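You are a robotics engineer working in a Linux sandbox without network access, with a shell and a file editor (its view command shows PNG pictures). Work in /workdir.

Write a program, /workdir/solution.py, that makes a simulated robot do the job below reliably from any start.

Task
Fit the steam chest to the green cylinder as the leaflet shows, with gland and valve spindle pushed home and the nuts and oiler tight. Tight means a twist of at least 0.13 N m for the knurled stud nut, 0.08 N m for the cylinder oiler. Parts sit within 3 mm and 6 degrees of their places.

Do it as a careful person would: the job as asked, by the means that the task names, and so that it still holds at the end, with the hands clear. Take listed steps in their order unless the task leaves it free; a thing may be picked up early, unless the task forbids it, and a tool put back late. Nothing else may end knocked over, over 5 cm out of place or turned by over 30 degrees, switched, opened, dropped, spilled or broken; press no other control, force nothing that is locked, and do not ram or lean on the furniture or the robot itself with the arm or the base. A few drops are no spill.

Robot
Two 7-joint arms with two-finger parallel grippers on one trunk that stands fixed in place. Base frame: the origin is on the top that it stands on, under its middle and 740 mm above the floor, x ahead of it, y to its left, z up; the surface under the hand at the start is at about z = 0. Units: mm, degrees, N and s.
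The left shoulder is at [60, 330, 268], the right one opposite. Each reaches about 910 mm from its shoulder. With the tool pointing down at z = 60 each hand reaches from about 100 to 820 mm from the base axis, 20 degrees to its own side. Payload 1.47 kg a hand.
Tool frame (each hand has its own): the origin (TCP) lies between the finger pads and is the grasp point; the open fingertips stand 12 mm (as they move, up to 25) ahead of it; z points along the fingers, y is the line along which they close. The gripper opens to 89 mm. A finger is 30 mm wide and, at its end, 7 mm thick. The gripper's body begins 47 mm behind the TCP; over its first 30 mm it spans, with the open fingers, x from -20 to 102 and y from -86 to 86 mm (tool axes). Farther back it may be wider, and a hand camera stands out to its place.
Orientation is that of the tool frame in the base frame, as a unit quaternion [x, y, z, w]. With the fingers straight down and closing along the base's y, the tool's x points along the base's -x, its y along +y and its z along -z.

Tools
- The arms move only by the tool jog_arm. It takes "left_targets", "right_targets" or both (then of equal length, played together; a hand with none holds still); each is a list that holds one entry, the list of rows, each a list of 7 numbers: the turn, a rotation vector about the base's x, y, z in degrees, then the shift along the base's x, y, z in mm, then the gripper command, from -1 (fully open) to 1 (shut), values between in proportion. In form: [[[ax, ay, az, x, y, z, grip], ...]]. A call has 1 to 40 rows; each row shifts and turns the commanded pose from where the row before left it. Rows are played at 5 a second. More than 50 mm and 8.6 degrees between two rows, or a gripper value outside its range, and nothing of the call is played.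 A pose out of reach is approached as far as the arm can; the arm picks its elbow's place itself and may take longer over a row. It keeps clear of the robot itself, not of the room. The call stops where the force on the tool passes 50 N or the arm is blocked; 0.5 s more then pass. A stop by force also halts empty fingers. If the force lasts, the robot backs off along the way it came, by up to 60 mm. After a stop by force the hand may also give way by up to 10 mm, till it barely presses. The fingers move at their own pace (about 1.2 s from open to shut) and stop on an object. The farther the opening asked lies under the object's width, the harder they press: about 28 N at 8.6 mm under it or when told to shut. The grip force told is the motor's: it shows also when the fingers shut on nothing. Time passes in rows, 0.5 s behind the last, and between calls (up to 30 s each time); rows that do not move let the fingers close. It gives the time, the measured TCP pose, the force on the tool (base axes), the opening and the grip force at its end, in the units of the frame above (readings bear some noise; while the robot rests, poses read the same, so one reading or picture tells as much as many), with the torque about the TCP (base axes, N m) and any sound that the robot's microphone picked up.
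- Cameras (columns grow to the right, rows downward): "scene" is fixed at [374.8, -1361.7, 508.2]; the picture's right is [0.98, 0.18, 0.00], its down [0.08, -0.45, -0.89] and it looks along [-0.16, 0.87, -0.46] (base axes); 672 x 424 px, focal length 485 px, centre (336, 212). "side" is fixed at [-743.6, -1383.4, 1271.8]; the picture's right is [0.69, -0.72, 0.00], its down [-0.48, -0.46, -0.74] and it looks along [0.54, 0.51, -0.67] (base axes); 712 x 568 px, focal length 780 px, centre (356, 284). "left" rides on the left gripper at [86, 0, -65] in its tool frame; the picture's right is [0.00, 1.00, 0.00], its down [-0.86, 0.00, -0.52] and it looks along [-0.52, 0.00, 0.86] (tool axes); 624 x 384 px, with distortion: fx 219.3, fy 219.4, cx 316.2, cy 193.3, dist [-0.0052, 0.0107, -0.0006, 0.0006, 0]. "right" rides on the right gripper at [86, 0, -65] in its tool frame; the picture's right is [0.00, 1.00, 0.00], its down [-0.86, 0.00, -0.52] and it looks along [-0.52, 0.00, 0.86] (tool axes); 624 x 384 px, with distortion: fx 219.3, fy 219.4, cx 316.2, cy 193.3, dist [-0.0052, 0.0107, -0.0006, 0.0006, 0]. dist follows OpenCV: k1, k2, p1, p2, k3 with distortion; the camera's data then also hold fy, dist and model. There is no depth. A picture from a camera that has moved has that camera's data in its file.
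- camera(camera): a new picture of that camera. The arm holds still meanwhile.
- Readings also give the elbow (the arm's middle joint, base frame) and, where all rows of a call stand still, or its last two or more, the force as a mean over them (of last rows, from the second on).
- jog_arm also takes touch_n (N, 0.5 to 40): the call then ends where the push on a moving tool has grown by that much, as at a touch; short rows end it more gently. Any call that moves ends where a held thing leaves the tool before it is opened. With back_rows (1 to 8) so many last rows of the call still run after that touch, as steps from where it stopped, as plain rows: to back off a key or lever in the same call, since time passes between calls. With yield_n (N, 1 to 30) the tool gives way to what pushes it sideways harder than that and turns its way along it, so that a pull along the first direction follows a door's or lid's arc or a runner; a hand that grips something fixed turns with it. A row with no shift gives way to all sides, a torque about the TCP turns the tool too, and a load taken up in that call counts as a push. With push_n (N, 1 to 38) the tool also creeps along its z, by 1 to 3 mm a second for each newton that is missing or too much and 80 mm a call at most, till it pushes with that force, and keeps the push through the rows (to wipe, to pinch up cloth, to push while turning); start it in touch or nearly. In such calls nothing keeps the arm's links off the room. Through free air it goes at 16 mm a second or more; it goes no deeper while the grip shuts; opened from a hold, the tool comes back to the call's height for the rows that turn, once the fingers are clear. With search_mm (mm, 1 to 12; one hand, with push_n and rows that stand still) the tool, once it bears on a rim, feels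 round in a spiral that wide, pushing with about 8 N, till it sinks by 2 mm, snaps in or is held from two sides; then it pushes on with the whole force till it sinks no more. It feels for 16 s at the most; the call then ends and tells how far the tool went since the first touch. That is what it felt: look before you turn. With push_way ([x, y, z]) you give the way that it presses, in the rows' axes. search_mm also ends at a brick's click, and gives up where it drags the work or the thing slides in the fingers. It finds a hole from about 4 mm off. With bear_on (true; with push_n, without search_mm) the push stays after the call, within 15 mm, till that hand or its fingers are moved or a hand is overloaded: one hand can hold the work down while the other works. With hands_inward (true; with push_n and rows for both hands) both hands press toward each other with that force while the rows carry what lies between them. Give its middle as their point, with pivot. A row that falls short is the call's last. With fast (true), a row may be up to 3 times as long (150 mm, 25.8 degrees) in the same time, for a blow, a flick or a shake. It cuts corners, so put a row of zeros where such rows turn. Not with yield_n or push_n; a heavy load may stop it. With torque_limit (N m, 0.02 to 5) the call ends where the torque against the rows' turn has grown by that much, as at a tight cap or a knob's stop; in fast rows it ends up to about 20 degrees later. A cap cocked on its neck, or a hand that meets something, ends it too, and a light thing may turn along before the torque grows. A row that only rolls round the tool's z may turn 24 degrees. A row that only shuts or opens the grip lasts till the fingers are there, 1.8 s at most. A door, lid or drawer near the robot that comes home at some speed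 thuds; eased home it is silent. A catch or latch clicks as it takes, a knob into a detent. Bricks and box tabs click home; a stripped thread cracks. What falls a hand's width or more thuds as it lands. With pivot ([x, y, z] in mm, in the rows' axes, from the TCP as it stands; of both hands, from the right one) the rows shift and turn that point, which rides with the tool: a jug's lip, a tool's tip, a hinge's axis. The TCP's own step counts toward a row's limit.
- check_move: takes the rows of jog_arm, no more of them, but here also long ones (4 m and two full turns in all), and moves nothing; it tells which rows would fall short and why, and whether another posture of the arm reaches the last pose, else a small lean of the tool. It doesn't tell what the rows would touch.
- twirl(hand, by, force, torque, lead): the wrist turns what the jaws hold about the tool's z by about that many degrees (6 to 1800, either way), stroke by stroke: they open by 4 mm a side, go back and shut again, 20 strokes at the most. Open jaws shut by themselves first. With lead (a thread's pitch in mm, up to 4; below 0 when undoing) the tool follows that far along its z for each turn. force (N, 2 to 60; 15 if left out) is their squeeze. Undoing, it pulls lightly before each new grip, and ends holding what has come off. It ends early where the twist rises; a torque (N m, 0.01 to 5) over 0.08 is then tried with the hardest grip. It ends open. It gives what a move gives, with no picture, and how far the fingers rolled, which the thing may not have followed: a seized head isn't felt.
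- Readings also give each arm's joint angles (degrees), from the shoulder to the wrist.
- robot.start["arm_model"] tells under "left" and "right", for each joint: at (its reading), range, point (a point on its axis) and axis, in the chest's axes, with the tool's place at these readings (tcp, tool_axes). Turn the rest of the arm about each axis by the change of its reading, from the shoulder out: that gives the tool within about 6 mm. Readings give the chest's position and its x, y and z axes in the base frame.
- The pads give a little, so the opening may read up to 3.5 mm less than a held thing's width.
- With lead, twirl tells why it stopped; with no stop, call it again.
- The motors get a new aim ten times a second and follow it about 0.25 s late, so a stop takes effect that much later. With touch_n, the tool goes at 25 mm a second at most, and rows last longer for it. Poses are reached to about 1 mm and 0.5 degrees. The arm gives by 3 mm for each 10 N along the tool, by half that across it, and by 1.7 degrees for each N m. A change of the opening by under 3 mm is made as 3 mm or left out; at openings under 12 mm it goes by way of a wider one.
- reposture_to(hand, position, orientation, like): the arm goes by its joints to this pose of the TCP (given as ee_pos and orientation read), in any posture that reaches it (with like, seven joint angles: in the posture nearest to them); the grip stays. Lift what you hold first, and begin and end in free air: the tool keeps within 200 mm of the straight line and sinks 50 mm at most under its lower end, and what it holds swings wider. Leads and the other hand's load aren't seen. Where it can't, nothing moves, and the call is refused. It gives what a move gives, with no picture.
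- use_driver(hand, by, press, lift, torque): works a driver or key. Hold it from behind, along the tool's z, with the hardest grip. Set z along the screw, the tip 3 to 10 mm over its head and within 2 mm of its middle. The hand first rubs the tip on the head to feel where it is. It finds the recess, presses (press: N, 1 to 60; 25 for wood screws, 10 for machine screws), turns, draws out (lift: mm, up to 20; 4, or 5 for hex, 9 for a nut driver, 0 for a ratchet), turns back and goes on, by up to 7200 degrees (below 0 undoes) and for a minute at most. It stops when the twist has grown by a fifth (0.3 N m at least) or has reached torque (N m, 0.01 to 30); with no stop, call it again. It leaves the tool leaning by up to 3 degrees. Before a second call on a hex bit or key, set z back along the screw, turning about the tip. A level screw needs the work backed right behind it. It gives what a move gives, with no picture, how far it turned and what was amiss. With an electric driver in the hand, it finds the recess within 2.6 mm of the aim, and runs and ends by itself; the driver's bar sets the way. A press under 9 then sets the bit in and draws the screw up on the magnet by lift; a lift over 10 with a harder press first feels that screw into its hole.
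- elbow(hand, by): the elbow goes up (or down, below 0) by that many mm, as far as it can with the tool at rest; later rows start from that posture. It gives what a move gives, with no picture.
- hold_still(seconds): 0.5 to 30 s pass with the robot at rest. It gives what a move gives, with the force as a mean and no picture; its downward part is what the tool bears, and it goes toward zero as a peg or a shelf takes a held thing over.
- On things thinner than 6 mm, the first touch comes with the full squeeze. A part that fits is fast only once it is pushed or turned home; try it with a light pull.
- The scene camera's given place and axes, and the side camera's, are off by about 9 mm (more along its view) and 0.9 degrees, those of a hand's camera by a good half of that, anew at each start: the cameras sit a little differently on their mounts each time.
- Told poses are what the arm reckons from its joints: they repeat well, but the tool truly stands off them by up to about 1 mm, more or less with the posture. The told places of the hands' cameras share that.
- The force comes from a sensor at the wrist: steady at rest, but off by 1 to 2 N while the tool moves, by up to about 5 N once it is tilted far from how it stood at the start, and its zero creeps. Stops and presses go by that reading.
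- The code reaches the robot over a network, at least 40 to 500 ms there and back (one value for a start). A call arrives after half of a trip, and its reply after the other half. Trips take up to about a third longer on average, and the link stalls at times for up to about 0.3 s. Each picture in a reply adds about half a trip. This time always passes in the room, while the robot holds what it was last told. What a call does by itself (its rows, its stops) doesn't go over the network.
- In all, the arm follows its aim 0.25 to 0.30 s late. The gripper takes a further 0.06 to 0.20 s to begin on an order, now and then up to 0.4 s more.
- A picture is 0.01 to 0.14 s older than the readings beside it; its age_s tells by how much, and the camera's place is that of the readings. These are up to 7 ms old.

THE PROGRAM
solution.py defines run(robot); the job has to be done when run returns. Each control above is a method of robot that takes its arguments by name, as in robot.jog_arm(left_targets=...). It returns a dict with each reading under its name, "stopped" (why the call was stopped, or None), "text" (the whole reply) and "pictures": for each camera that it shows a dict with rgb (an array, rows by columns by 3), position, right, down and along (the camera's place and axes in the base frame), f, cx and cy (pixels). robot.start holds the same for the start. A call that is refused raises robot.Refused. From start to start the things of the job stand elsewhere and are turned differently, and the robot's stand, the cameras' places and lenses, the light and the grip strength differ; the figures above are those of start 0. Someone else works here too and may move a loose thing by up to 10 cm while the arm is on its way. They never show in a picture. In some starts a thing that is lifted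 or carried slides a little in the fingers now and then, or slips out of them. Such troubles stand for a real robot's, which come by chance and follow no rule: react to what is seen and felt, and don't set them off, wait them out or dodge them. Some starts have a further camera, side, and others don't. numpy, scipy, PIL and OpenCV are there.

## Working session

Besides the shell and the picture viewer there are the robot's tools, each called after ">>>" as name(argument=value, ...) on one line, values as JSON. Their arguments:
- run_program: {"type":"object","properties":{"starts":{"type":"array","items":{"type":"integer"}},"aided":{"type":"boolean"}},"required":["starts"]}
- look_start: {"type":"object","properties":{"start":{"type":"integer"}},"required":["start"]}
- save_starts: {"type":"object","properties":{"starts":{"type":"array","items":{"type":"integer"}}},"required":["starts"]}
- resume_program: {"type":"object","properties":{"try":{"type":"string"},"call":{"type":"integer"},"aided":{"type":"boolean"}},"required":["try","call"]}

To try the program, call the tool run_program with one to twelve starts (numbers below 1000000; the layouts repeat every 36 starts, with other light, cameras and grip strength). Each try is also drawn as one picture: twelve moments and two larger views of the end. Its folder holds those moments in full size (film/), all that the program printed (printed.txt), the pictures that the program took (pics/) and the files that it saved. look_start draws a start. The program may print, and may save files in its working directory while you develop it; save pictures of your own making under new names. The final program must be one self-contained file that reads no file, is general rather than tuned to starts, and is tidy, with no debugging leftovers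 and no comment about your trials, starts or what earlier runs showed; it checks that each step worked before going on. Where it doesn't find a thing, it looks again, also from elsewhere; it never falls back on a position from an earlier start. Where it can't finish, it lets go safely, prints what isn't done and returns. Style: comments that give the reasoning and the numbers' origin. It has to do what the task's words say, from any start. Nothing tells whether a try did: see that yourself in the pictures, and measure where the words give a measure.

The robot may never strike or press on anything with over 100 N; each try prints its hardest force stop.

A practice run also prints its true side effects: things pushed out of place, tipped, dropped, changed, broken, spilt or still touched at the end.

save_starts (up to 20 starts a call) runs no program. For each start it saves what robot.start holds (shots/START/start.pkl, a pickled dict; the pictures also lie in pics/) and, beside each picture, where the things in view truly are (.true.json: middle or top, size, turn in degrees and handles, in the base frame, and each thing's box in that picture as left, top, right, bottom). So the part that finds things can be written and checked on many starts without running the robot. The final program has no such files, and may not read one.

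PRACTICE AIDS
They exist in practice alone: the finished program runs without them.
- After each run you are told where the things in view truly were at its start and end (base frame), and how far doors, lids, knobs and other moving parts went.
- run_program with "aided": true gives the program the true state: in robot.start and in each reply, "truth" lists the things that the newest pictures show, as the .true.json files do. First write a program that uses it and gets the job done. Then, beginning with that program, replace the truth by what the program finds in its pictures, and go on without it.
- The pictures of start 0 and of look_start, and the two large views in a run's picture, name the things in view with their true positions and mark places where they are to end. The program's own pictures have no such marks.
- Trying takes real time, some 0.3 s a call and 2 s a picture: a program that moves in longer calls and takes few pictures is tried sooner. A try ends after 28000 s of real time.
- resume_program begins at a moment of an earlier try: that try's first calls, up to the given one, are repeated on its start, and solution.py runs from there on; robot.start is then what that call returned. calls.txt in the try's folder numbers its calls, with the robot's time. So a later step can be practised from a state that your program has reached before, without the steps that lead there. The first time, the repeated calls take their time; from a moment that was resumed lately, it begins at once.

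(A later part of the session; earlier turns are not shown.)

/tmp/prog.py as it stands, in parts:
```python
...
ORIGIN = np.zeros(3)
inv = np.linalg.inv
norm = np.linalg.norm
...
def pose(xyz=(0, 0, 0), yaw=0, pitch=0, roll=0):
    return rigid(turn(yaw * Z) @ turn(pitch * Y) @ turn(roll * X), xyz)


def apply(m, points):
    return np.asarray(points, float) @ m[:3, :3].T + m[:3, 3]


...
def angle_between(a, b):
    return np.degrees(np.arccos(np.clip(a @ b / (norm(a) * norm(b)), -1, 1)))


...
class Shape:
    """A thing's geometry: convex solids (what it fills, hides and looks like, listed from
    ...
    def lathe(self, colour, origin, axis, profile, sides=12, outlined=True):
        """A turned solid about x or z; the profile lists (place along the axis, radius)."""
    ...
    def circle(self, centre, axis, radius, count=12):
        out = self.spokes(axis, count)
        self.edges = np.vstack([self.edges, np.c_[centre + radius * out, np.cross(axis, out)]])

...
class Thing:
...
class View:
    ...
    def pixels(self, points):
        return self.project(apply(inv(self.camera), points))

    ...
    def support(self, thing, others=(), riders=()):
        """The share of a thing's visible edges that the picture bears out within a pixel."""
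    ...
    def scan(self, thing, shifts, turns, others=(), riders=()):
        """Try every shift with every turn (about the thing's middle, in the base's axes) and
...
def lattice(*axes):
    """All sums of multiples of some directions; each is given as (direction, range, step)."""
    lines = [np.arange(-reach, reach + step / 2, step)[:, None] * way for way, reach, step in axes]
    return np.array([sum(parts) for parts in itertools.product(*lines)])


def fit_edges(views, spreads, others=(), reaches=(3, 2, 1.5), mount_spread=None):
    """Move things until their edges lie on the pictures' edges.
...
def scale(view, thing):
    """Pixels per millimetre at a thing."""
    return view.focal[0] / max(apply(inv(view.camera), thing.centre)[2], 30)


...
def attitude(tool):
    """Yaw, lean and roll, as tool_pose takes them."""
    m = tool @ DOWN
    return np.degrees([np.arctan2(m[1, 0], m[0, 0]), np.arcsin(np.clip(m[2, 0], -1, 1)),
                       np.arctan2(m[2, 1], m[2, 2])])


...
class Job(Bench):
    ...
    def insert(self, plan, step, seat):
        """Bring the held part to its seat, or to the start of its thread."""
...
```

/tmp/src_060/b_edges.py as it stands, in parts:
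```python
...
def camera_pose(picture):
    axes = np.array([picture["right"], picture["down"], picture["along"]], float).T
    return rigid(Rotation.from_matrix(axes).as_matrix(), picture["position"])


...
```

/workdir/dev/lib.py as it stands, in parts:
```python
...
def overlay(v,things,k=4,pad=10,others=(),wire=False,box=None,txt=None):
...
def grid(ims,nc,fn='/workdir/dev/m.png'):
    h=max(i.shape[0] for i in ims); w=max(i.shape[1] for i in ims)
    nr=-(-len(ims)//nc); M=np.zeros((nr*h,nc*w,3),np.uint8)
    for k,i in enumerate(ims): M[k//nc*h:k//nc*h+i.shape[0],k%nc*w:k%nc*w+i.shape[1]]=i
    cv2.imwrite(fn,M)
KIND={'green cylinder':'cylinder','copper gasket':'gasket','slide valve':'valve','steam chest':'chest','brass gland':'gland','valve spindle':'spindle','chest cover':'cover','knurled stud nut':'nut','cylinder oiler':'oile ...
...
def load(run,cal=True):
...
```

```bash
cd /workdir; cat > /tmp/c3.py <<'E'
import sys; sys.path.insert(0,'/workdir/dev')
from lib import *
N={v:k for k,v in KIND.items()}
tot=collections.Counter()
for f in sorted(glob.glob('runs/0[456]*/v*.pkl')):
    d=pickle.load(open(f,'rb'))
    if not d.get('holding') or not d['truth'] or 'told_mount' not in d: continue
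    tool=camera_pose(d['picture'])@inv(d['told_mount']); k=d['holding']
    p=Thing(k,tool@d['in_hand'])
    ts=[t for t in d['truth'] if t['name']==N[k] and norm(t['centre']-p.centre)<40]
    if not ts: continue
    t=ts[0]; sh=tool[:3,:3].T@(t['centre']-p.centre); tilt=angle_between(p.pose[:3,2],Z)
    tot[k]+=1
    dt=min(abs(t['tilt']-tilt),abs(180-t['tilt']-tilt)) if k not in('gland','spindle') else 0
    if norm(sh)>3.5 or dt>3: print(f[5:],k,sh.round(0),'tilt',t['tilt'],round(tilt),'lean',round(attitude(tool)[1]),'c in hand',apply(d['in_hand'],p.shape.middle).round(0))
print(tot)
E
python /tmp/c3.py; cat src/b_edges.py
```

```text
042_start20/v0125.pkl gasket [ 0. -1. -1.] tilt 5 0 lean 0 c in hand [-0.  1. 18.]
042_start20/v0161.pkl gasket [ 1.  0. -4.] tilt 17 0 lean -3 c in hand [ 0.  0. 18.]
042_start20/v0190.pkl gasket [ 0.  1. -2.] tilt 11 0 lean -19 c in hand [ 1.  1. 13.]
044_start1/v0318.pkl nut [-2.  3. -0.] tilt 0 0 lean 0 c in hand [ 0. -0. 21.]
044_start1/v0643.pkl oiler [-4.  0.  1.] tilt 1 0 lean 0 c in hand [ 0. -0. 19.]
044_start41/v0266.pkl spindle [ 3. -1.  1.] tilt 15 0 lean 20 c in hand [-56.  -0.  35.]
044_start44/v0146.pkl chest [ 0. -2.  6.] tilt 1 0 lean 0 c in hand [ 2.  0. 16.]
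044_start44/v0492.pkl nut [-2.  1.  3.] tilt 0 0 lean 0 c in hand [ 0.  0. 21.]
044_start5/v0310.pkl cover [ 3. -0.  2.] tilt 1 0 lean 0 c in hand [-0. -0. 11.]
044_start5/v0336.pkl nut [ 2. -2.  2.] tilt 0 0 lean 0 c in hand [ 0. -0. 23.]
044_start56/v0519.pkl nut [-4. -0. -0.] tilt 0 0 lean 0 c in hand [ 0.  0. 22.]
045_start0/v0320.pkl spindle [-4. -1.  1.] tilt 15 0 lean 20 c in hand [-58.   0.  32.]
045_start0/v0326.pkl spindle [-3. -0.  3.] tilt 15 0 lean 19 c in hand [-59.  -2.  31.]
045_start12/v0207.pkl spindle [-3. -1.  2.] tilt 14 0 lean 18 c in hand [-55.   0.  29.]
045_start12/v0270.pkl spindle [-3. -1.  2.] tilt 12 0 lean 18 c in hand [-55.   0.  28.]
045_start13/v0137.pkl chest [-1.  0.  4.] tilt 0 0 lean 0 c in hand [ 2.  0. 16.]
045_start13/v0731.pkl spindle [-1.  1.  4.] tilt 13 0 lean 20 c in hand [-57.  -0.  32.]
045_start14/v0229.pkl spindle [16. -1. -0.] tilt 14 1 lean 19 c in hand [-58.  -0.  32.]
045_start20/v0060.pkl gasket [ 1. -0.  5.] tilt 0 0 lean 0 c in hand [-0. -0. 10.]
045_start3/v0091.pkl valve [-3.  0.  2.] tilt 1 0 lean 0 c in hand [ 0.  0. 20.]
045_start5/v0218.pkl spindle [10. -2. -2.] tilt 14 0 lean 20 c in hand [-58.  -0.  31.]
045_start5/v0221.pkl spindle [ 7. -0. -1.] tilt 14 0 lean 19 c in hand [-54.  -1.  31.]
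045_start5/v0249.pkl spindle [ 4. -1.  3.] tilt 13 0 lean 19 c in hand [-49.  -1.  29.]
045_start8/v0141.pkl chest [1. 1. 6.] tilt 1 0 lean 0 c in hand [ 2. -0. 16.]
045_start8/v0169.pkl gland [-26.  15.  26.] tilt 58 0 lean -10 c in hand [ 4. -0. 20.]
048_start33/v0085.pkl oiler [-3. -1.  2.] tilt 86 86 lean 36 c in hand [ 6. -0. 20.]
048_start33/v0156.pkl chest [-3.  1.  1.] tilt 0 0 lean 20 c in hand [ 1.  0. 15.]
054_start34/v0091.pkl nut [-2.  0. -1.] tilt 169 0 lean 35 c in hand [13.  0. 23.]
054_start34/v0118.pkl nut [-1.  1. -3.] tilt 180 0 lean 0 c in hand [-0.  0. 24.]
060_start1083/v0228.pkl spindle [3. 0. 4.] tilt 13 0 lean 18 c in hand [-56.   1.  34.]
060_start1083/v0246.pkl spindle [ 3. -0.  4.] tilt 13 0 lean 19 c in hand [-56.   1.  34.]
060_start1083/v0252.pkl spindle [2. 0. 3.] tilt 13 0 lean 20 c in hand [-56.   1.  35.]
060_start1083/v0270.pkl spindle [ 2. -0.  4.] tilt 13 0 lean 20 c in hand [-55.   1.  35.]
060_start1083/v0276.pkl spindle [2. 0. 3.] tilt 13 0 lean 20 c in hand [-56.   1.  35.]
060_start1085/v0122.pkl chest [2. 1. 3.] tilt 0 0 lean 0 c in hand [ 2. -0. 16.]
060_start1088/v0184.pkl chest [0. 1. 3.] tilt 6 0 lean 10 c in hand [-23.  -0.  18.]
060_start1092/v0150.pkl chest [-0. -1.  5.] tilt 0 0 lean 25 c in hand [ 2. -0. 16.]
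060_start1092/v0347.pkl nut [ 0. -1. -4.] tilt 178 0 lean 0 c in hand [ 0.  0. 26.]
060_start1092/v0530.pkl nut [ 0. -0. -3.] tilt 90 0 lean 0 c in hand [ 0.  0. 22.]
060_start1092/v0550.pkl nut [ 0. -1. -3.] tilt 90 0 lean 0 c in hand [-0.  0. 22.]
060_start1092/v0567.pkl nut [-0. -1. -3.] tilt 90 0 lean 0 c in hand [ 0. -0. 22.]
060_start1094/v0058.pkl gasket [ 3. -1. -2.] tilt 1 0 lean 0 c in hand [-0. -0. 10.]
060_start1112/v0158.pkl chest [ 3.  1. 10.] tilt 17 0 lean 20 c in hand [-23.  -0.  24.]
060_start1112/v0198.pkl chest [4. 2. 6.] tilt 13 1 lean 35 c in hand [-21.  -0.  34.]
060_start1112/v0201.pkl chest [20.  1. -2.] tilt 15 1 lean 40 c in hand [-32.   0.  44.]
Counter({'nut': 103, 'valve': 94, 'oiler': 73, 'gland': 70, 'spindle': 69, 'gasket': 65, 'chest': 51, 'cover': 25})


# ------------------------------------------------------------------------------------------
# Pictures, and poses from their edges
# ------------------------------------------------------------------------------------------
def camera_pose(picture):
    axes = np.array([picture["right"], picture["down"], picture["along"]], float).T
    return rigid(Rotation.from_matrix(axes).as_matrix(), picture["position"])


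def ramp(values, zero, one):
    return np.clip((values - zero) / (one - zero), 0, 1)


class View:
    """A picture from a hand's camera. The arm's current correction of the camera's mount is
    applied whenever the view is used, so earlier views gain from a later calibration."""

    def __init__(self, picture, arm):
        self.arm, self.rgb = arm, picture["rgb"]
        self.told = camera_pose(picture)
        self.tool = self.told @ inv(arm.told_mount)
        self.hand = Thing("hand", self.tool, hand_shape(round(arm.width), False))
        self.focal = np.array([picture["f"], picture.get("fy", picture["f"])], float)
        self.middle = np.array([picture["cx"], picture["cy"]], float)
        self.distortion = np.array(picture.get("dist", np.zeros(5)), float)
        self.size = np.array(self.rgb.shape[1::-1])

    @property
    def camera(self):
        return self.told @ self.arm.mount_error

    def project(self, points):
        """Pixels of points that are given in the camera's frame."""
        depth = np.maximum(points[..., 2], 1.0)
        x, y = np.clip(points[..., 0] / depth, -3, 3), np.clip(points[..., 1] / depth, -3, 3)
        k1, k2, p1, p2, k3 = self.distortion[:5]
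        r = np.minimum(x * x + y * y, 3.5)      # the lens model holds to the picture's corner
        radial = 1 + r * (k1 + r * (k2 + r * k3))
        return np.stack([x * radial + 2 * p1 * x * y + p2 * (r + 2 * x * x),
                         y * radial + 2 * p2 * x * y + p1 * (r + 2 * y * y)],
                        -1) * self.focal + self.middle

    def pixels(self, points):
        return self.project(apply(inv(self.camera), points))

    def inside(self, pixels, border=3):
        return ((pixels >= border) & (pixels < self.size - 1 - border)).all(-1)

    def rays(self, pixels):
        (fx, fy), (cx, cy) = self.focal, self.middle
        flat = cv2.undistortPoints(np.array(pixels, float).reshape(-1, 1, 2), np.array(
            [[fx, 0, cx], [0, fy, cy], [0, 0, 1]]), self.distortion)[:, 0]
        return np.c_[flat, np.ones(len(flat))] @ self.camera[:3, :3].T

    def on_level(self, pixel, z):
        ray, eye = self.rays(pixel)[0], self.camera[:3, 3]
        return eye + ray * (z - eye[2]) / min(ray[2], -1e-3)

    def channels(self):
        """Brightness and two colour differences. Colour counts more, since shadows and
        highlights make edges in brightness that are no edges of a part."""
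        r, g, b = cv2.split(cv2.GaussianBlur(self.rgb.astype(np.float32), (0, 0), 0.6))
        return [(r + g + b) / 3, 1.2 * (r - b), 2 * g - r - b]

    def grain(self):
        """Each pixel's edge as a complex number: twice the angle of its normal, and a size
        that levels off at 1 for a clear edge."""
        smooth = [cv2.GaussianBlur(c, (0, 0), 0.8) for c in self.channels]
        slopes = [cv2.Sobel(c, -1, 1, 0) / 8 + 1j * cv2.Sobel(c, -1, 0, 1) / 8 for c in smooth]
        energy = sum(np.abs(s) ** 2 for s in slopes)
        return sum(s * s for s in slopes) / (energy + 4 * np.sqrt(energy) + 4)

    def colours(self):
        """How much each pixel looks like each material, from 0 to 1. Colours are taken as
        ratios, and against the blue mat's, which cancels the light and the camera's cast."""
        r, g, b = cv2.split(np.log(cv2.GaussianBlur(self.rgb.astype(np.float32), (0, 0), 0.7) + 4))
        features = np.dstack([r - b, 2 * g - r - b, (r + g + b) / 3])
        samples = features[::3, ::3].reshape(-1, 3)
        blue = samples[(samples[:, 0] < -0.12) & (samples[:, 1] < 0.2)]
        if len(blue) > 0.05 * len(samples):
            mat = np.median(blue, 0)
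            for _ in range(3):
                mat = np.median(samples[norm((samples - mat) * (1, 1, 0.2), axis=1) < 0.15], 0)
            self.arm.mat_colour = mat
        warmth, greenness, light = np.moveaxis(features - self.arm.mat_colour, -1, 0)
        hue = greenness / np.maximum(warmth, 0.2)
        green = ramp(greenness - 0.6 * warmth, 0.06, 0.18)
        warm = ramp(warmth, 0.3, 0.5) * (1 - green)
        brown = warm * ramp(hue, 0.32, 0.2) * ramp(hue, -0.16, -0.06)
        return {"mat": ramp(np.hypot(warmth, 1.5 * greenness), 0.2, 0.1),
                "green": green,
                "steel": ramp(warmth, 0.08, 0.17) * ramp(light, -0.25, 0.1) * (1 - warm - green),
                "brass": np.maximum(warm * ramp(hue, 0.14, 0.26),
                                    ramp(light, 0.6, 0.9) * ramp(warmth, 0.35, 0.55)),
                "copper": warm * ramp(hue, -0.02, -0.1),
                "bronze": brown * ramp(warmth, 0.5, 0.8),
                "wood": brown}

    def paint(self, thing, canvas, corner=(0, 0), ink=None):
        """Draw a thing on a canvas whose first pixel is the picture's pixel at corner: in the
        given ink, or else each solid in the number of its colour."""
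        world = apply(thing.pose, thing.shape.corners)
        pixels = (16 * (self.pixels(world) - corner)).astype(np.int32)
        parts = [(world[rows, 2].max().round(), i) for i, rows in enumerate(thing.shape.spans)]
        for _, i in sorted(parts):
            number = COLOURS.index(thing.shape.solids[i][0]) + 1 if ink is None else ink
            cv2.fillConvexPoly(canvas, cv2.convexHull(pixels[thing.shape.spans[i]]), number,
                               shift=4)

    def unhidden(self, others=()):
        """The pixels that neither the hand nor one of the other things covers."""
        canvas = np.zeros(self.rgb.shape[:2], np.uint8)
        self.paint(self.hand, canvas, ink=1)
        canvas = cv2.dilate(canvas, np.ones((13, 9)))   # so near, 1 mm of error is 4 pixels
        for thing in others:
            if apply(inv(self.camera), thing.centre)[2] > 0:
                self.paint(thing, canvas, ink=1)
        return canvas == 0

    def shows(self, points, others=()):
        """Which points are in the picture, and behind neither the hand nor another thing."""
        shows = self.inside(self.pixels(points))
        for other, grow in [(self.hand, 1.0)] + [(other, 0.3) for other in others]:
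            back = inv(other.pose)
            shows &= ~other.shape.hides(apply(back, self.camera[:3, 3]), apply(back, points), grow)
        return shows

    def visible_edges(self, thing, others=(), riders=()):
        """Points and directions, in the thing's frame, of those of its edges that show, and
        of those of any things that ride on it."""
        eye = apply(inv(thing.pose), self.camera[:3, 3])
        points, ways = thing.shape.outline(eye)
        shows = ~thing.shape.hides(eye, points, -0.3) & self.shows(
            apply(thing.pose, points), [other for other in others if other is not thing])
        points, ways = points[shows], ways[shows]
        for rider in riders:
            relative, more = inv(thing.pose) @ rider.pose, self.visible_edges(rider, others)
            points = np.vstack([points, apply(relative, more[0])])
            ways = np.vstack([ways, more[1] @ relative[:3, :3].T])
        return points, ways

    def sample(self, colour, points):
        """How much the picture looks like a colour at those of the points that lie in it."""
        pixels = self.pixels(points)
        column, row = pixels[self.inside(pixels)].round().astype(int).T
        return self.colours[colour][row, column]

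    def pixels_and_normals(self, at, points, ways):
        pixels = self.pixels(apply(at, points))
        along = unit(self.pixels(apply(at, points + 0.1 * ways)) - pixels)
        return pixels, along[:, ::-1] * (1, -1)

    def edges_near(self, pixels, normals, reach):
        """The offset of the clearest edge within reach along each normal, or NaN."""
        step = 0.25
        offsets = np.arange(-reach - 0.5, reach + 0.6, step)
        probe = pixels[:, None] + offsets[:, None] * normals[:, None]
        values = np.stack([map_coordinates(c, (probe[..., 1], probe[..., 0]), order=3,
                                           mode="nearest", prefilter=False)
                           for c in self.channels], -1)
        slope, offsets = norm(values[:, 4:] - values[:, :-4], axis=2), offsets[2:-2]
        before, here, after = slope[:, :-2], slope[:, 1:-1], slope[:, 2:]
        peaks = (here >= before) & (here > after) & (here > 4)
        best = (peaks * here * np.exp(-(offsets[1:-1] / reach) ** 2)).argmax(1)
        i = np.arange(len(pixels))
        a, b, c = before[i, best], here[i, best], after[i, best]
        summit = offsets[best + 1] + step * 0.5 * (a - c) / np.minimum(a - 2 * b + c, -1e-6)
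        return np.where(peaks[i, best], summit, np.nan)

    def support(self, thing, others=(), riders=()):
        """The share of a thing's visible edges that the picture bears out within a pixel."""
        points, ways = self.visible_edges(thing, others, riders)
        if len(points) < 8:
            return 0.0
        pixels, normals = self.pixels_and_normals(thing.pose, points, ways)
        column, row = pixels.round().astype(int).T
        aligned = (self.grain[row, column] * (normals @ (1, -1j)) ** 2).real > 0.15
        return float(np.mean(aligned & (np.abs(self.edges_near(pixels, normals, 2)) < 1)))

    def scan(self, thing, shifts, turns, others=(), riders=()):
        """Try every shift with every turn (about the thing's middle, in the base's axes) and
        move the thing, with its riders, to where their edges lie best on the picture's."""
        points, ways = self.visible_edges(thing, others, riders)
        if len(points) < 8:
            return
        keep = np.linspace(0, len(points) - 1, min(len(points), 160)).astype(int)
        points, ways, shifts = points[keep], ways[keep], np.array(shifts, float)
        to_camera, centre, best = inv(self.camera), thing.centre, (-np.inf, None)
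        for degrees in turns:
            at = rigid(turn(degrees), centre) @ pose(-centre) @ thing.pose
            normals = self.pixels_and_normals(at, points, ways)[1]
            pixels = self.project(apply(to_camera @ at, points)
                                  + (shifts @ to_camera[:3, :3].T)[:, None])
            column, row = np.moveaxis(np.clip(pixels + 0.5, 0, self.size - 1).astype(int), -1, 0)
            scores = (self.grain[row, column] * (normals @ (1, -1j)) ** 2).real.mean(1)
            if scores.max() > best[0]:
                best = scores.max(), moved(at, shifts[scores.argmax()])
        carry(thing, riders, best[1])


def carry(thing, riders, to):
    motion = to @ inv(thing.pose)
    for one in (thing, *riders):
        one.pose = motion @ one.pose


def lattice(*axes):
    """All sums of multiples of some directions; each is given as (direction, range, step)."""
    lines = [np.arange(-reach, reach + step / 2, step)[:, None] * way for way, reach, step in axes]
    return np.array([sum(parts) for parts in itertools.product(*lines)])


def fit_edges(views, spreads, others=(), reaches=(3, 2, 1.5), mount_spread=None):
    """Move things until their edges lie on the pictures' edges.

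    spreads gives for each thing how far it is expected to be off: three shifts and three
    turns in its own axes, or a matrix whose columns are such motions. A fitted part moves
    with the cylinder as well. With mount_spread the camera's mount is corrected too."""
    things = list(spreads)
    starts = [thing.pose for thing in things]
    motions = [np.diag(s) if np.ndim(s) == 1 else np.array(s) for s in spreads.values()]
    arm = views[0].arm
    if mount_spread is not None:
        starts.append(arm.mount_error)
        motions.append(np.diag(mount_spread))
    ends = np.cumsum([m.shape[1] for m in motions])
    everything = things + [o for o in others if o not in spreads]

    def place(x):
        steps = [motion @ part for motion, part in zip(motions, np.split(x, ends[:-1]))]
        poses = [start @ rigid(turn(step[3:]), step[:3]) for start, step in zip(starts, steps)]
        carried = np.eye(4)
        for thing, start, at in zip(things, starts, poses):
            if thing.kind == "cylinder":
                carried = at @ inv(start)
            thing.pose = at if thing.step is None else carried @ at
        if mount_spread is not None:
            arm.mount_error = poses[-1]

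    def misses(x, matches):
        place(x)
        return np.concatenate([((view.pixels(apply(thing.pose, points)) - found) * normals).sum(1)
                               for view, thing, points, found, normals in matches])

    x = np.zeros(ends[-1])
    for reach in reaches:
        matches = []
        for view, thing in itertools.product(views, things):
            points, ways = view.visible_edges(thing, everything)
            pixels, normals = view.pixels_and_normals(thing.pose, points, ways)
            offsets = view.edges_near(pixels, normals, reach)
            ok = np.isfinite(offsets)
            matches.append((view, thing, points[ok],
                            pixels[ok] + offsets[ok, None] * normals[ok], normals[ok]))
        miss = misses(x, matches)
        slopes = np.array([(misses(x + 0.01 * e, matches) - miss) / 0.01
                           for e in np.eye(len(x))]).T
        step = np.zeros(len(x))
        for scale in reach * np.array([0.6, 0.4, 0.3, 0.25, 0.25, 0.25]):
            # Neighbouring points share their errors, so each counts as if good to 0.7 pixels.
            weights = 1 / (1 + ((miss + slopes @ step) / scale) ** 2) / 0.7 ** 2
            step = -np.linalg.solve(slopes.T * weights @ slopes + np.eye(len(x)),
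                                    slopes.T @ (weights * miss) + x)
        x += step
        place(x)


def match(view, part, shifts, turns, spread, others):
    """Search for a part about its pose and fit it; returns its support. The gland is gripped by
    two corners of its hexagon and may roll off them, so it is tried at every roll."""
    start, results = part.pose, []
    for roll in sorted(range(-24, 31, 6), key=abs) if part.kind == "gland" else [0]:
        part.pose = start @ pose(roll=roll)
        view.scan(part, shifts, turns, others)
        fit_edges([view], {part: spread}, others, reaches=(2.5, 2, 1.5))
        results.append((view.support(part, others), part.pose))
    support, part.pose = max(results, key=lambda result: result[0])
    return support


def calibrate(views, anchor):
    """Correct the camera's mount from views of one thing that lies level on the bench, taken
    with the wrist turned different ways. Returns how well the views then agree with it."""
    arm, rows, seen = views[0].arm, [], []
    guess = anchor.pose
    for view in views:
        copy = anchor.at(guess)
        # The mount is off by up to 15 mm, and so was the camera that found the thing.
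        view.scan(copy, lattice((X, 28, 2), (Y, 28, 2), (Z, 16, 4)), lattice((Z, 4, 4)))
        fit_edges([view], {copy: [3, 3, 3, 1, 1, 3]}, reaches=(4, 3, 2, 1.5))
        if view.support(copy) > 0.5:
            # It seems to lie off its true place by the mount's shift, turned with the camera.
            rows.append(np.c_[np.eye(3)[:, :2], -view.camera[:3, :3]])
            seen.append((view, copy))
    if len(seen) < 3:
        return 0.0
    seeming = np.concatenate([copy.centre - anchor.centre * Z for _, copy in seen])
    x = np.linalg.lstsq(np.vstack(rows), seeming, rcond=0.02)[0]
    arm.mount_error = arm.mount_error @ pose(x[2:])
    anchor.pose = moved(anchor.pose, (*(x[:2] - anchor.centre[:2]), 0),
                        difference(anchor.pose, seen[0][1].pose)[1] * Z)
    views = [view for view, _ in seen]
    fit_edges(views, {anchor: [3, 3, 0, 0, 0, 2]}, reaches=(5, 4, 3, 2, 1.5, 1.5),
              mount_spread=[5, 5, 5, 1, 1, 1])
    return min(view.support(anchor) for view in views)
```

```bash
cd /workdir; grep "#\|=====\|twirl\|heard" runs/054_start34/log.txt | cut -c1-260 | head -40; cat dev/x8.py; python - <<'E'
import pickle,glob
for f in sorted(glob.glob('/workdir/runs/054_start34/v*.pkl'))[-14:]:
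    print(f[-9:],[(t['centre'],t['tilt']) for t in pickle.load(open(f,'rb'))['truth'] if 'nut' in t['name']])
E
```

```text
   # parts 12 [('gasket', [296.0, -5.0]), ('cover', [224.0, -187.0]), ('gasket', [392.0, -2.0]), ('valve', [61.0, -113.0]), ('chest', [74.0, -510.0]), ('nut', [269.0, -465.0]), ('nut', [420.0, -386.0]), ('nut', [213.0, -300.0]), ('nut', [165.0, -404.0]), ('oil
===== 8 nut 1 [ 213. -300.    6.] 156 368 85 cpu 28 real 143
   # grasp nut (array([-0.94, -0.34,  0.  ]), 17.6)  [ 211.43 -290.58   29.45   99.    -55.      0.  ] 0.0
61 143s jog_a r 29  [ 305.3 -212.   137.5  123.4   -0.1   -0.1] e [ 15.5 -99.   77.4] F [-0.1, 0.0, -0.6] T [0.01, 0.0, 0.01] w 0.0 J7 74.6 el 539 stopped in row 17 (right hand): the held thing left the tool; the commanded pose is now the measured ['heard: thu
   # SETBACK the nut slipped out of the fingers
   # make_out nut (array([ 228.67, -254.28,   -3.17,  -81.72,    0.  ,    0.  ]), array([0.8 , 0.76, 1.  ]), True)
   # make_out nut (array([ 229.13, -252.65,   -1.37, -106.75,   10.51,    0.  ]), array([0.91, 0.75, 0.  ]), True)
   # grasp nut (array([0., 1., 0.]), 17.6)  [ 228.66 -254.85   30.52 -109.81   25.      0.  ] 0.0
   # make_out nut (array([ 300.11, -121.82,   -3.49, -152.32,    0.  ,    0.  ]), array([0.78, 0.75, 1.  ]), True)
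   # grasp nut (array([-0.5 ,  0.87,  0.  ]), 17.6)  [ 300.36 -121.49   26.51 -116.32    0.      0.  ] 0.0
   # FETCHED nut 1
===== 9 nut 2 [ 166. -405.    6.] 129 437 141 cpu 87 real 348
   # grasp nut (array([-0.64, -0.77,  0.  ]), 17.6)  [ 165.38 -404.34   31.19  135.     30.      0.  ] 0.0
   # grasp nut (array([-0.5 , -0.87,  0.  ]), 17.6)  [ 380.78 -558.32   27.      6.      0.      0.  ] 0.0
   # FETCHED nut 2
===== 12 the oiler [ 178. -752.   12.] 438 772 429 cpu 104 real 411
   # grasp oiler (array([0., 1., 0.]), 25.6)  [ 179.17 -740.1    28.38   79.79  -55.     -0.  ] 0.0
   # grasp oiler (array([-0.26,  0.97,  0.  ]), 25.6)  [ 420.01 -638.02   38.37    9.      0.      0.  ] 0.0
   # FETCHED the oiler
# drop each part once on its way to the seat
DROP={'armed':False,'done':set(),'rng':None}
_mv=Arm.move
def _move(self,*poses,**k):
    if DROP['armed'] and self.holding and k.get('step')==49:
        DROP['armed']=False; rng=DROP['rng']
        rows=self.rows(self.aim,list(poses),49,8.5); n=int(rng.integers(1,len(rows)+1)); n=min(n,36)
        part=self.holding; w=self.width; op=float(np.clip(1-2*(w+16)/89,-1,1))
        rows=rows[:n]+[r[:6]+[op] for r in (rows[n:n+2]+[[0.]*7]*3)[:3]]
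        r=self.robot.jog_arm(**{self.side+'_targets':[rows]}); self.holding=None; self.reply=r; self.aim=self.tool
        part.pose=self.tool@self.in_hand; part.lost=True; note('DROP',part.kind,n,ps(part.pose))
        raise Setback('dropped on purpose')
    return _mv(self,*poses,**k)
Arm.move=_move
_ta=Job.take_aim
def _take_aim(job,arm,step,seat):
    if DROP['rng'] is None: DROP['rng']=np.random.default_rng(int(abs(job.cylinder.pose[:3,3]).sum()*1000))
    if step.name not in DROP['done']: DROP['done'].add(step.name); DROP['armed']=True
    if step.twist and not DROP['armed']:
        job.clear_hands(); p=job.choose(step.kind); job.parts.remove(p); p.step=step; DROP['skipped']=DROP.get('skipped',[])+[step]; job.stands.append(p); raise Setback('enough of this one')
    _ta(job,arm,step,seat)
Job.take_aim=_take_aim
Job.undone=lambda job:[s for s in STEPS if not any(p.step is s for p in job.fitted) and not any(s is x for x in DROP.get('skipped',[])) and s.name not in ('nut 3','nut 4')]
v0091.pkl [([165.0, -404.0, 6.0], 0), ([269.0, -466.0, 6.0], 0), ([301.0, -117.0, 39.0], 169), ([421.0, -387.0, 6.0], 0)]
v0100.pkl [([165.0, -404.0, 6.0], 0), ([269.0, -466.0, 6.0], 0), ([301.0, -122.0, 6.0], 180), ([421.0, -387.0, 6.0], 0)]
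v0103.pkl [([165.0, -404.0, 6.0], 0), ([269.0, -466.0, 6.0], 0), ([301.0, -122.0, 6.0], 180), ([421.0, -387.0, 6.0], 0)]
v0106.pkl [([165.0, -404.0, 6.0], 0), ([269.0, -466.0, 6.0], 0), ([301.0, -122.0, 6.0], 180), ([421.0, -387.0, 6.0], 0)]
v0109.pkl [([165.0, -404.0, 6.0], 0), ([269.0, -466.0, 6.0], 0), ([301.0, -122.0, 6.0], 180), ([421.0, -387.0, 6.0], 0)]
v0118.pkl [([165.0, -404.0, 6.0], 0), ([269.0, -466.0, 6.0], 0), ([300.0, -118.0, 39.0], 180), ([421.0, -387.0, 6.0], 0)]
v0126.pkl []
v0135.pkl []
v0143.pkl []
v0152.pkl []
v0160.pkl []
v0169.pkl []
v0177.pkl []
v0186.pkl []
```

```bash
cd /workdir; cat > /tmp/c4.py <<'E'
import sys; sys.path.insert(0,'/tmp'); from t7 import *
s=Shape()
s.lathe("brass", ORIGIN, Z, [(0, 6), (3, 6)])
s.lathe("brass", ORIGIN, Z, [(3, 8.8), (12, 8.8)], sides=16)
for z, radius, count in ((0, 2.4, 12), (0, 6, 20), (3, 8.8, 32), (12, 8.8, 32), (12, 2.4, 12)):
    s.circle(z * Z, Z, radius, count)
ims=[]
for run,n,R in (('060_start1092',347,pose(roll=180)),('060_start1092',530,None),('060_start1092',550,None),('060_start1085',371,pose()),('060_start1092',338,pose(roll=180)),('060_start1085',362,pose())):
    v,j=gv(run,n)
    t=min([t for t in v.d['truth'] if 'nut' in t['name']],key=lambda t:norm(t['centre']-v.tool[:3,3]))
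    best=[]
    for R in [R] if R is not None else [pose(yaw=attitude(v.tool)[0],pitch=p) for p in(90,-90)]:
        p=Thing('nut',pose(t['centre'])@R@pose(-6*Z),s)
        v.scan(p,lattice((X,2,.3),(Y,2,.3)),[ORIGIN]); fit_edges([v],{p:[1,1,1,1,1,1]}); best.append((v.support(p),p))
    print(n,[b[0] for b in best]); p=max(best,key=lambda b:b[0])[1]; print(p.centre,t['centre'])
    c=v.pixels(p.centre).astype(int); r=int(16*scale(v,p))
    ims.append(overlay(v,[p],k=int(220/r),box=np.r_[c-r,c+r],txt=str(n)))
grid(ims,3)
E
python /tmp/c4.py
```

```text
347 [0.7733333333333333]
[ 228.04 -379.36  174.6 ] [228.0, -379.0, 175.0]
530 [0.6933333333333334, 0.7321428571428571]
[ 300.38 -136.     39.77] [300.0, -138.0, 40.0]
550 [0.76, 0.7678571428571429]
[ 299.92 -135.78   38.84] [300.0, -138.0, 39.0]
371 [1.0]
[259.96  95.43 175.79] [260.0, 96.0, 176.0]
338 [0.9]
[ 377.82 -493.38    5.51] [378.0, -493.0, 6.0]
362 [0.9264705882352942]
[139.53  19.19   5.73] [140.0, 20.0, 6.0]
```

View /workdir/dev/m.png

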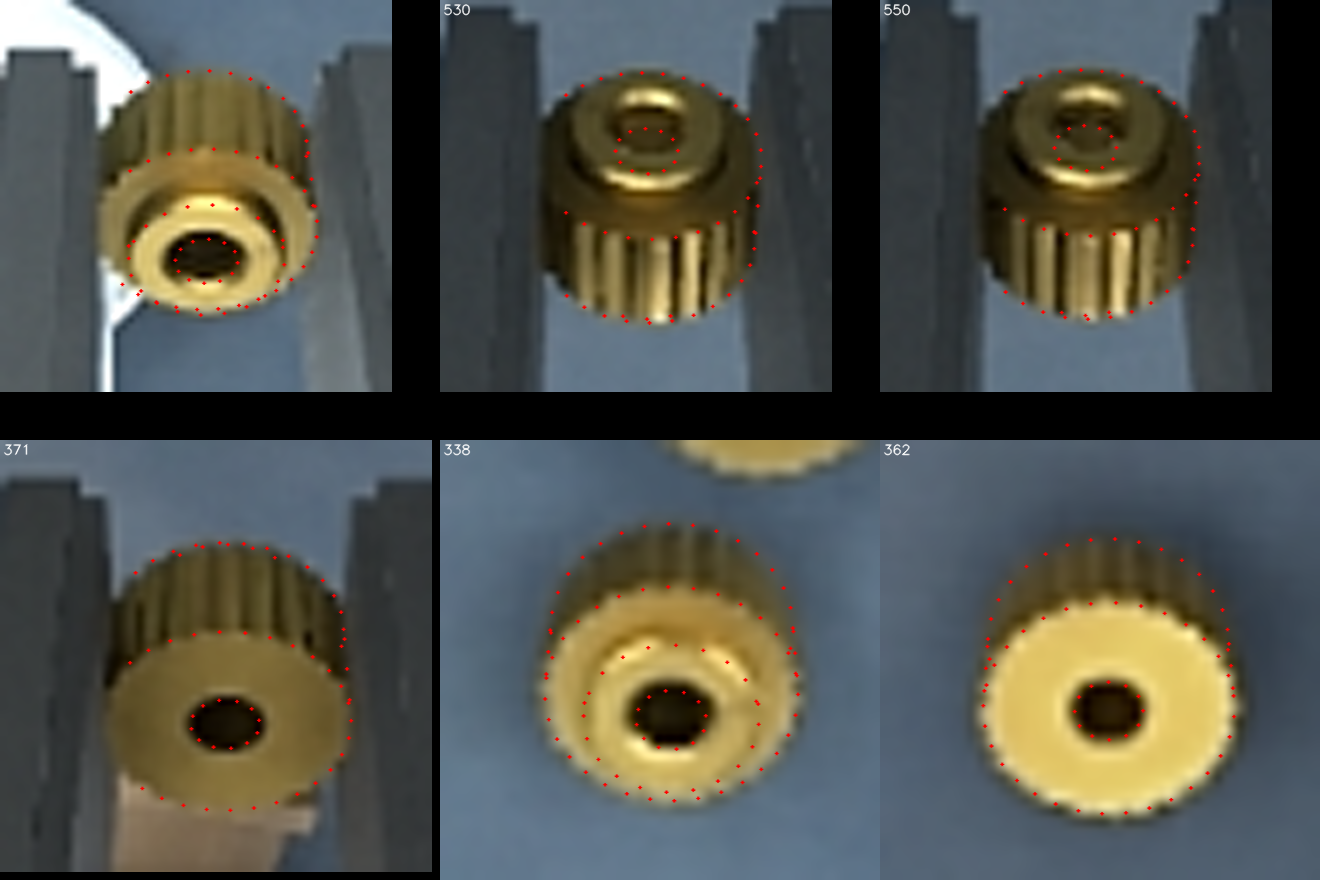

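```bash
cd /workdir; cat > /tmp/c4.py <<'E'
import sys; sys.path.insert(0,'/tmp'); from t7 import *
def mk(rc=5.6,rh=2.8,h=3):
    s=Shape()
    s.lathe("brass", ORIGIN, Z, [(0, rc), (h, rc)])
    s.lathe("brass", ORIGIN, Z, [(h, 8.8), (12, 8.8)], sides=16)
    for z, radius, count in ((0, rh, 12), (0, rc, 24), (h, 8.8, 32), (12, 8.8, 32), (12, 2.4, 12)):
        s.circle(z * Z, Z, radius, count)
    return s
s=mk()
ims=[]
for run,n in (('060_start1092',347),('060_start1092',530),('060_start1092',550),('060_start1092',567),('060_start1092',338),('054_start34',118),('054_start34',109),('060_start1085',362)):
    v,j=gv(run,n)
    t=min([t for t in v.d['truth'] if 'nut' in t['name']],key=lambda t:norm(t['centre']-v.tool[:3,3]))
    best=[]
    for R in [pose(roll=t['tilt']),pose(roll=t['tilt']+180)] if t['tilt']!=90 else [pose(yaw=attitude(v.tool)[0],pitch=p) for p in(90,-90)]:
        p=Thing('nut',pose(t['centre'])@R@pose(-6*Z),s)
        v.scan(p,lattice((X,4,.3),(Y,4,.3)),lattice((Z,12,3))); fit_edges([v],{p:[1,1,1,1,1,1]}); best.append((v.support(p),p))
    print(n,[b[0] for b in best]); p=best[0][1]; print(p.centre,t['centre'])
    c=v.pixels(p.centre).astype(int); r=int(14*scale(v,p))
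    ims.append(overlay(v,[p],k=int(230/r),box=np.r_[c-r,c+r],txt=str(n)))
grid(ims,4)
E
python /tmp/c4.py
```

```text
347 [0.875, 0.7272727272727273]
[ 228.06 -379.3   174.63] [228.0, -379.0, 175.0]
530 [0.7341772151898734, 0.6981132075471698]
[ 300.87 -138.9    39.65] [300.0, -138.0, 40.0]
550 [0.759493670886076, 0.7547169811320755]
[ 300.28 -138.48   38.53] [300.0, -138.0, 39.0]
567 [0.8354430379746836, 0.6981132075471698]
[ 251.84 -336.2   176.69] [252.0, -336.0, 177.0]
338 [0.8191489361702128, 0.8970588235294118]
[ 377.82 -493.35    5.38] [378.0, -493.0, 6.0]
118 [0.8625, 0.6666666666666666]
[ 300.48 -117.2    38.75] [300.0, -118.0, 39.0]
109 [0.7340425531914894, 0.7941176470588235]
[ 300.37 -121.41    5.69] [301.0, -122.0, 6.0]
362 [0.9264705882352942, 0.5425531914893617]
[139.54  19.2    5.74] [140.0, 20.0, 6.0]
```

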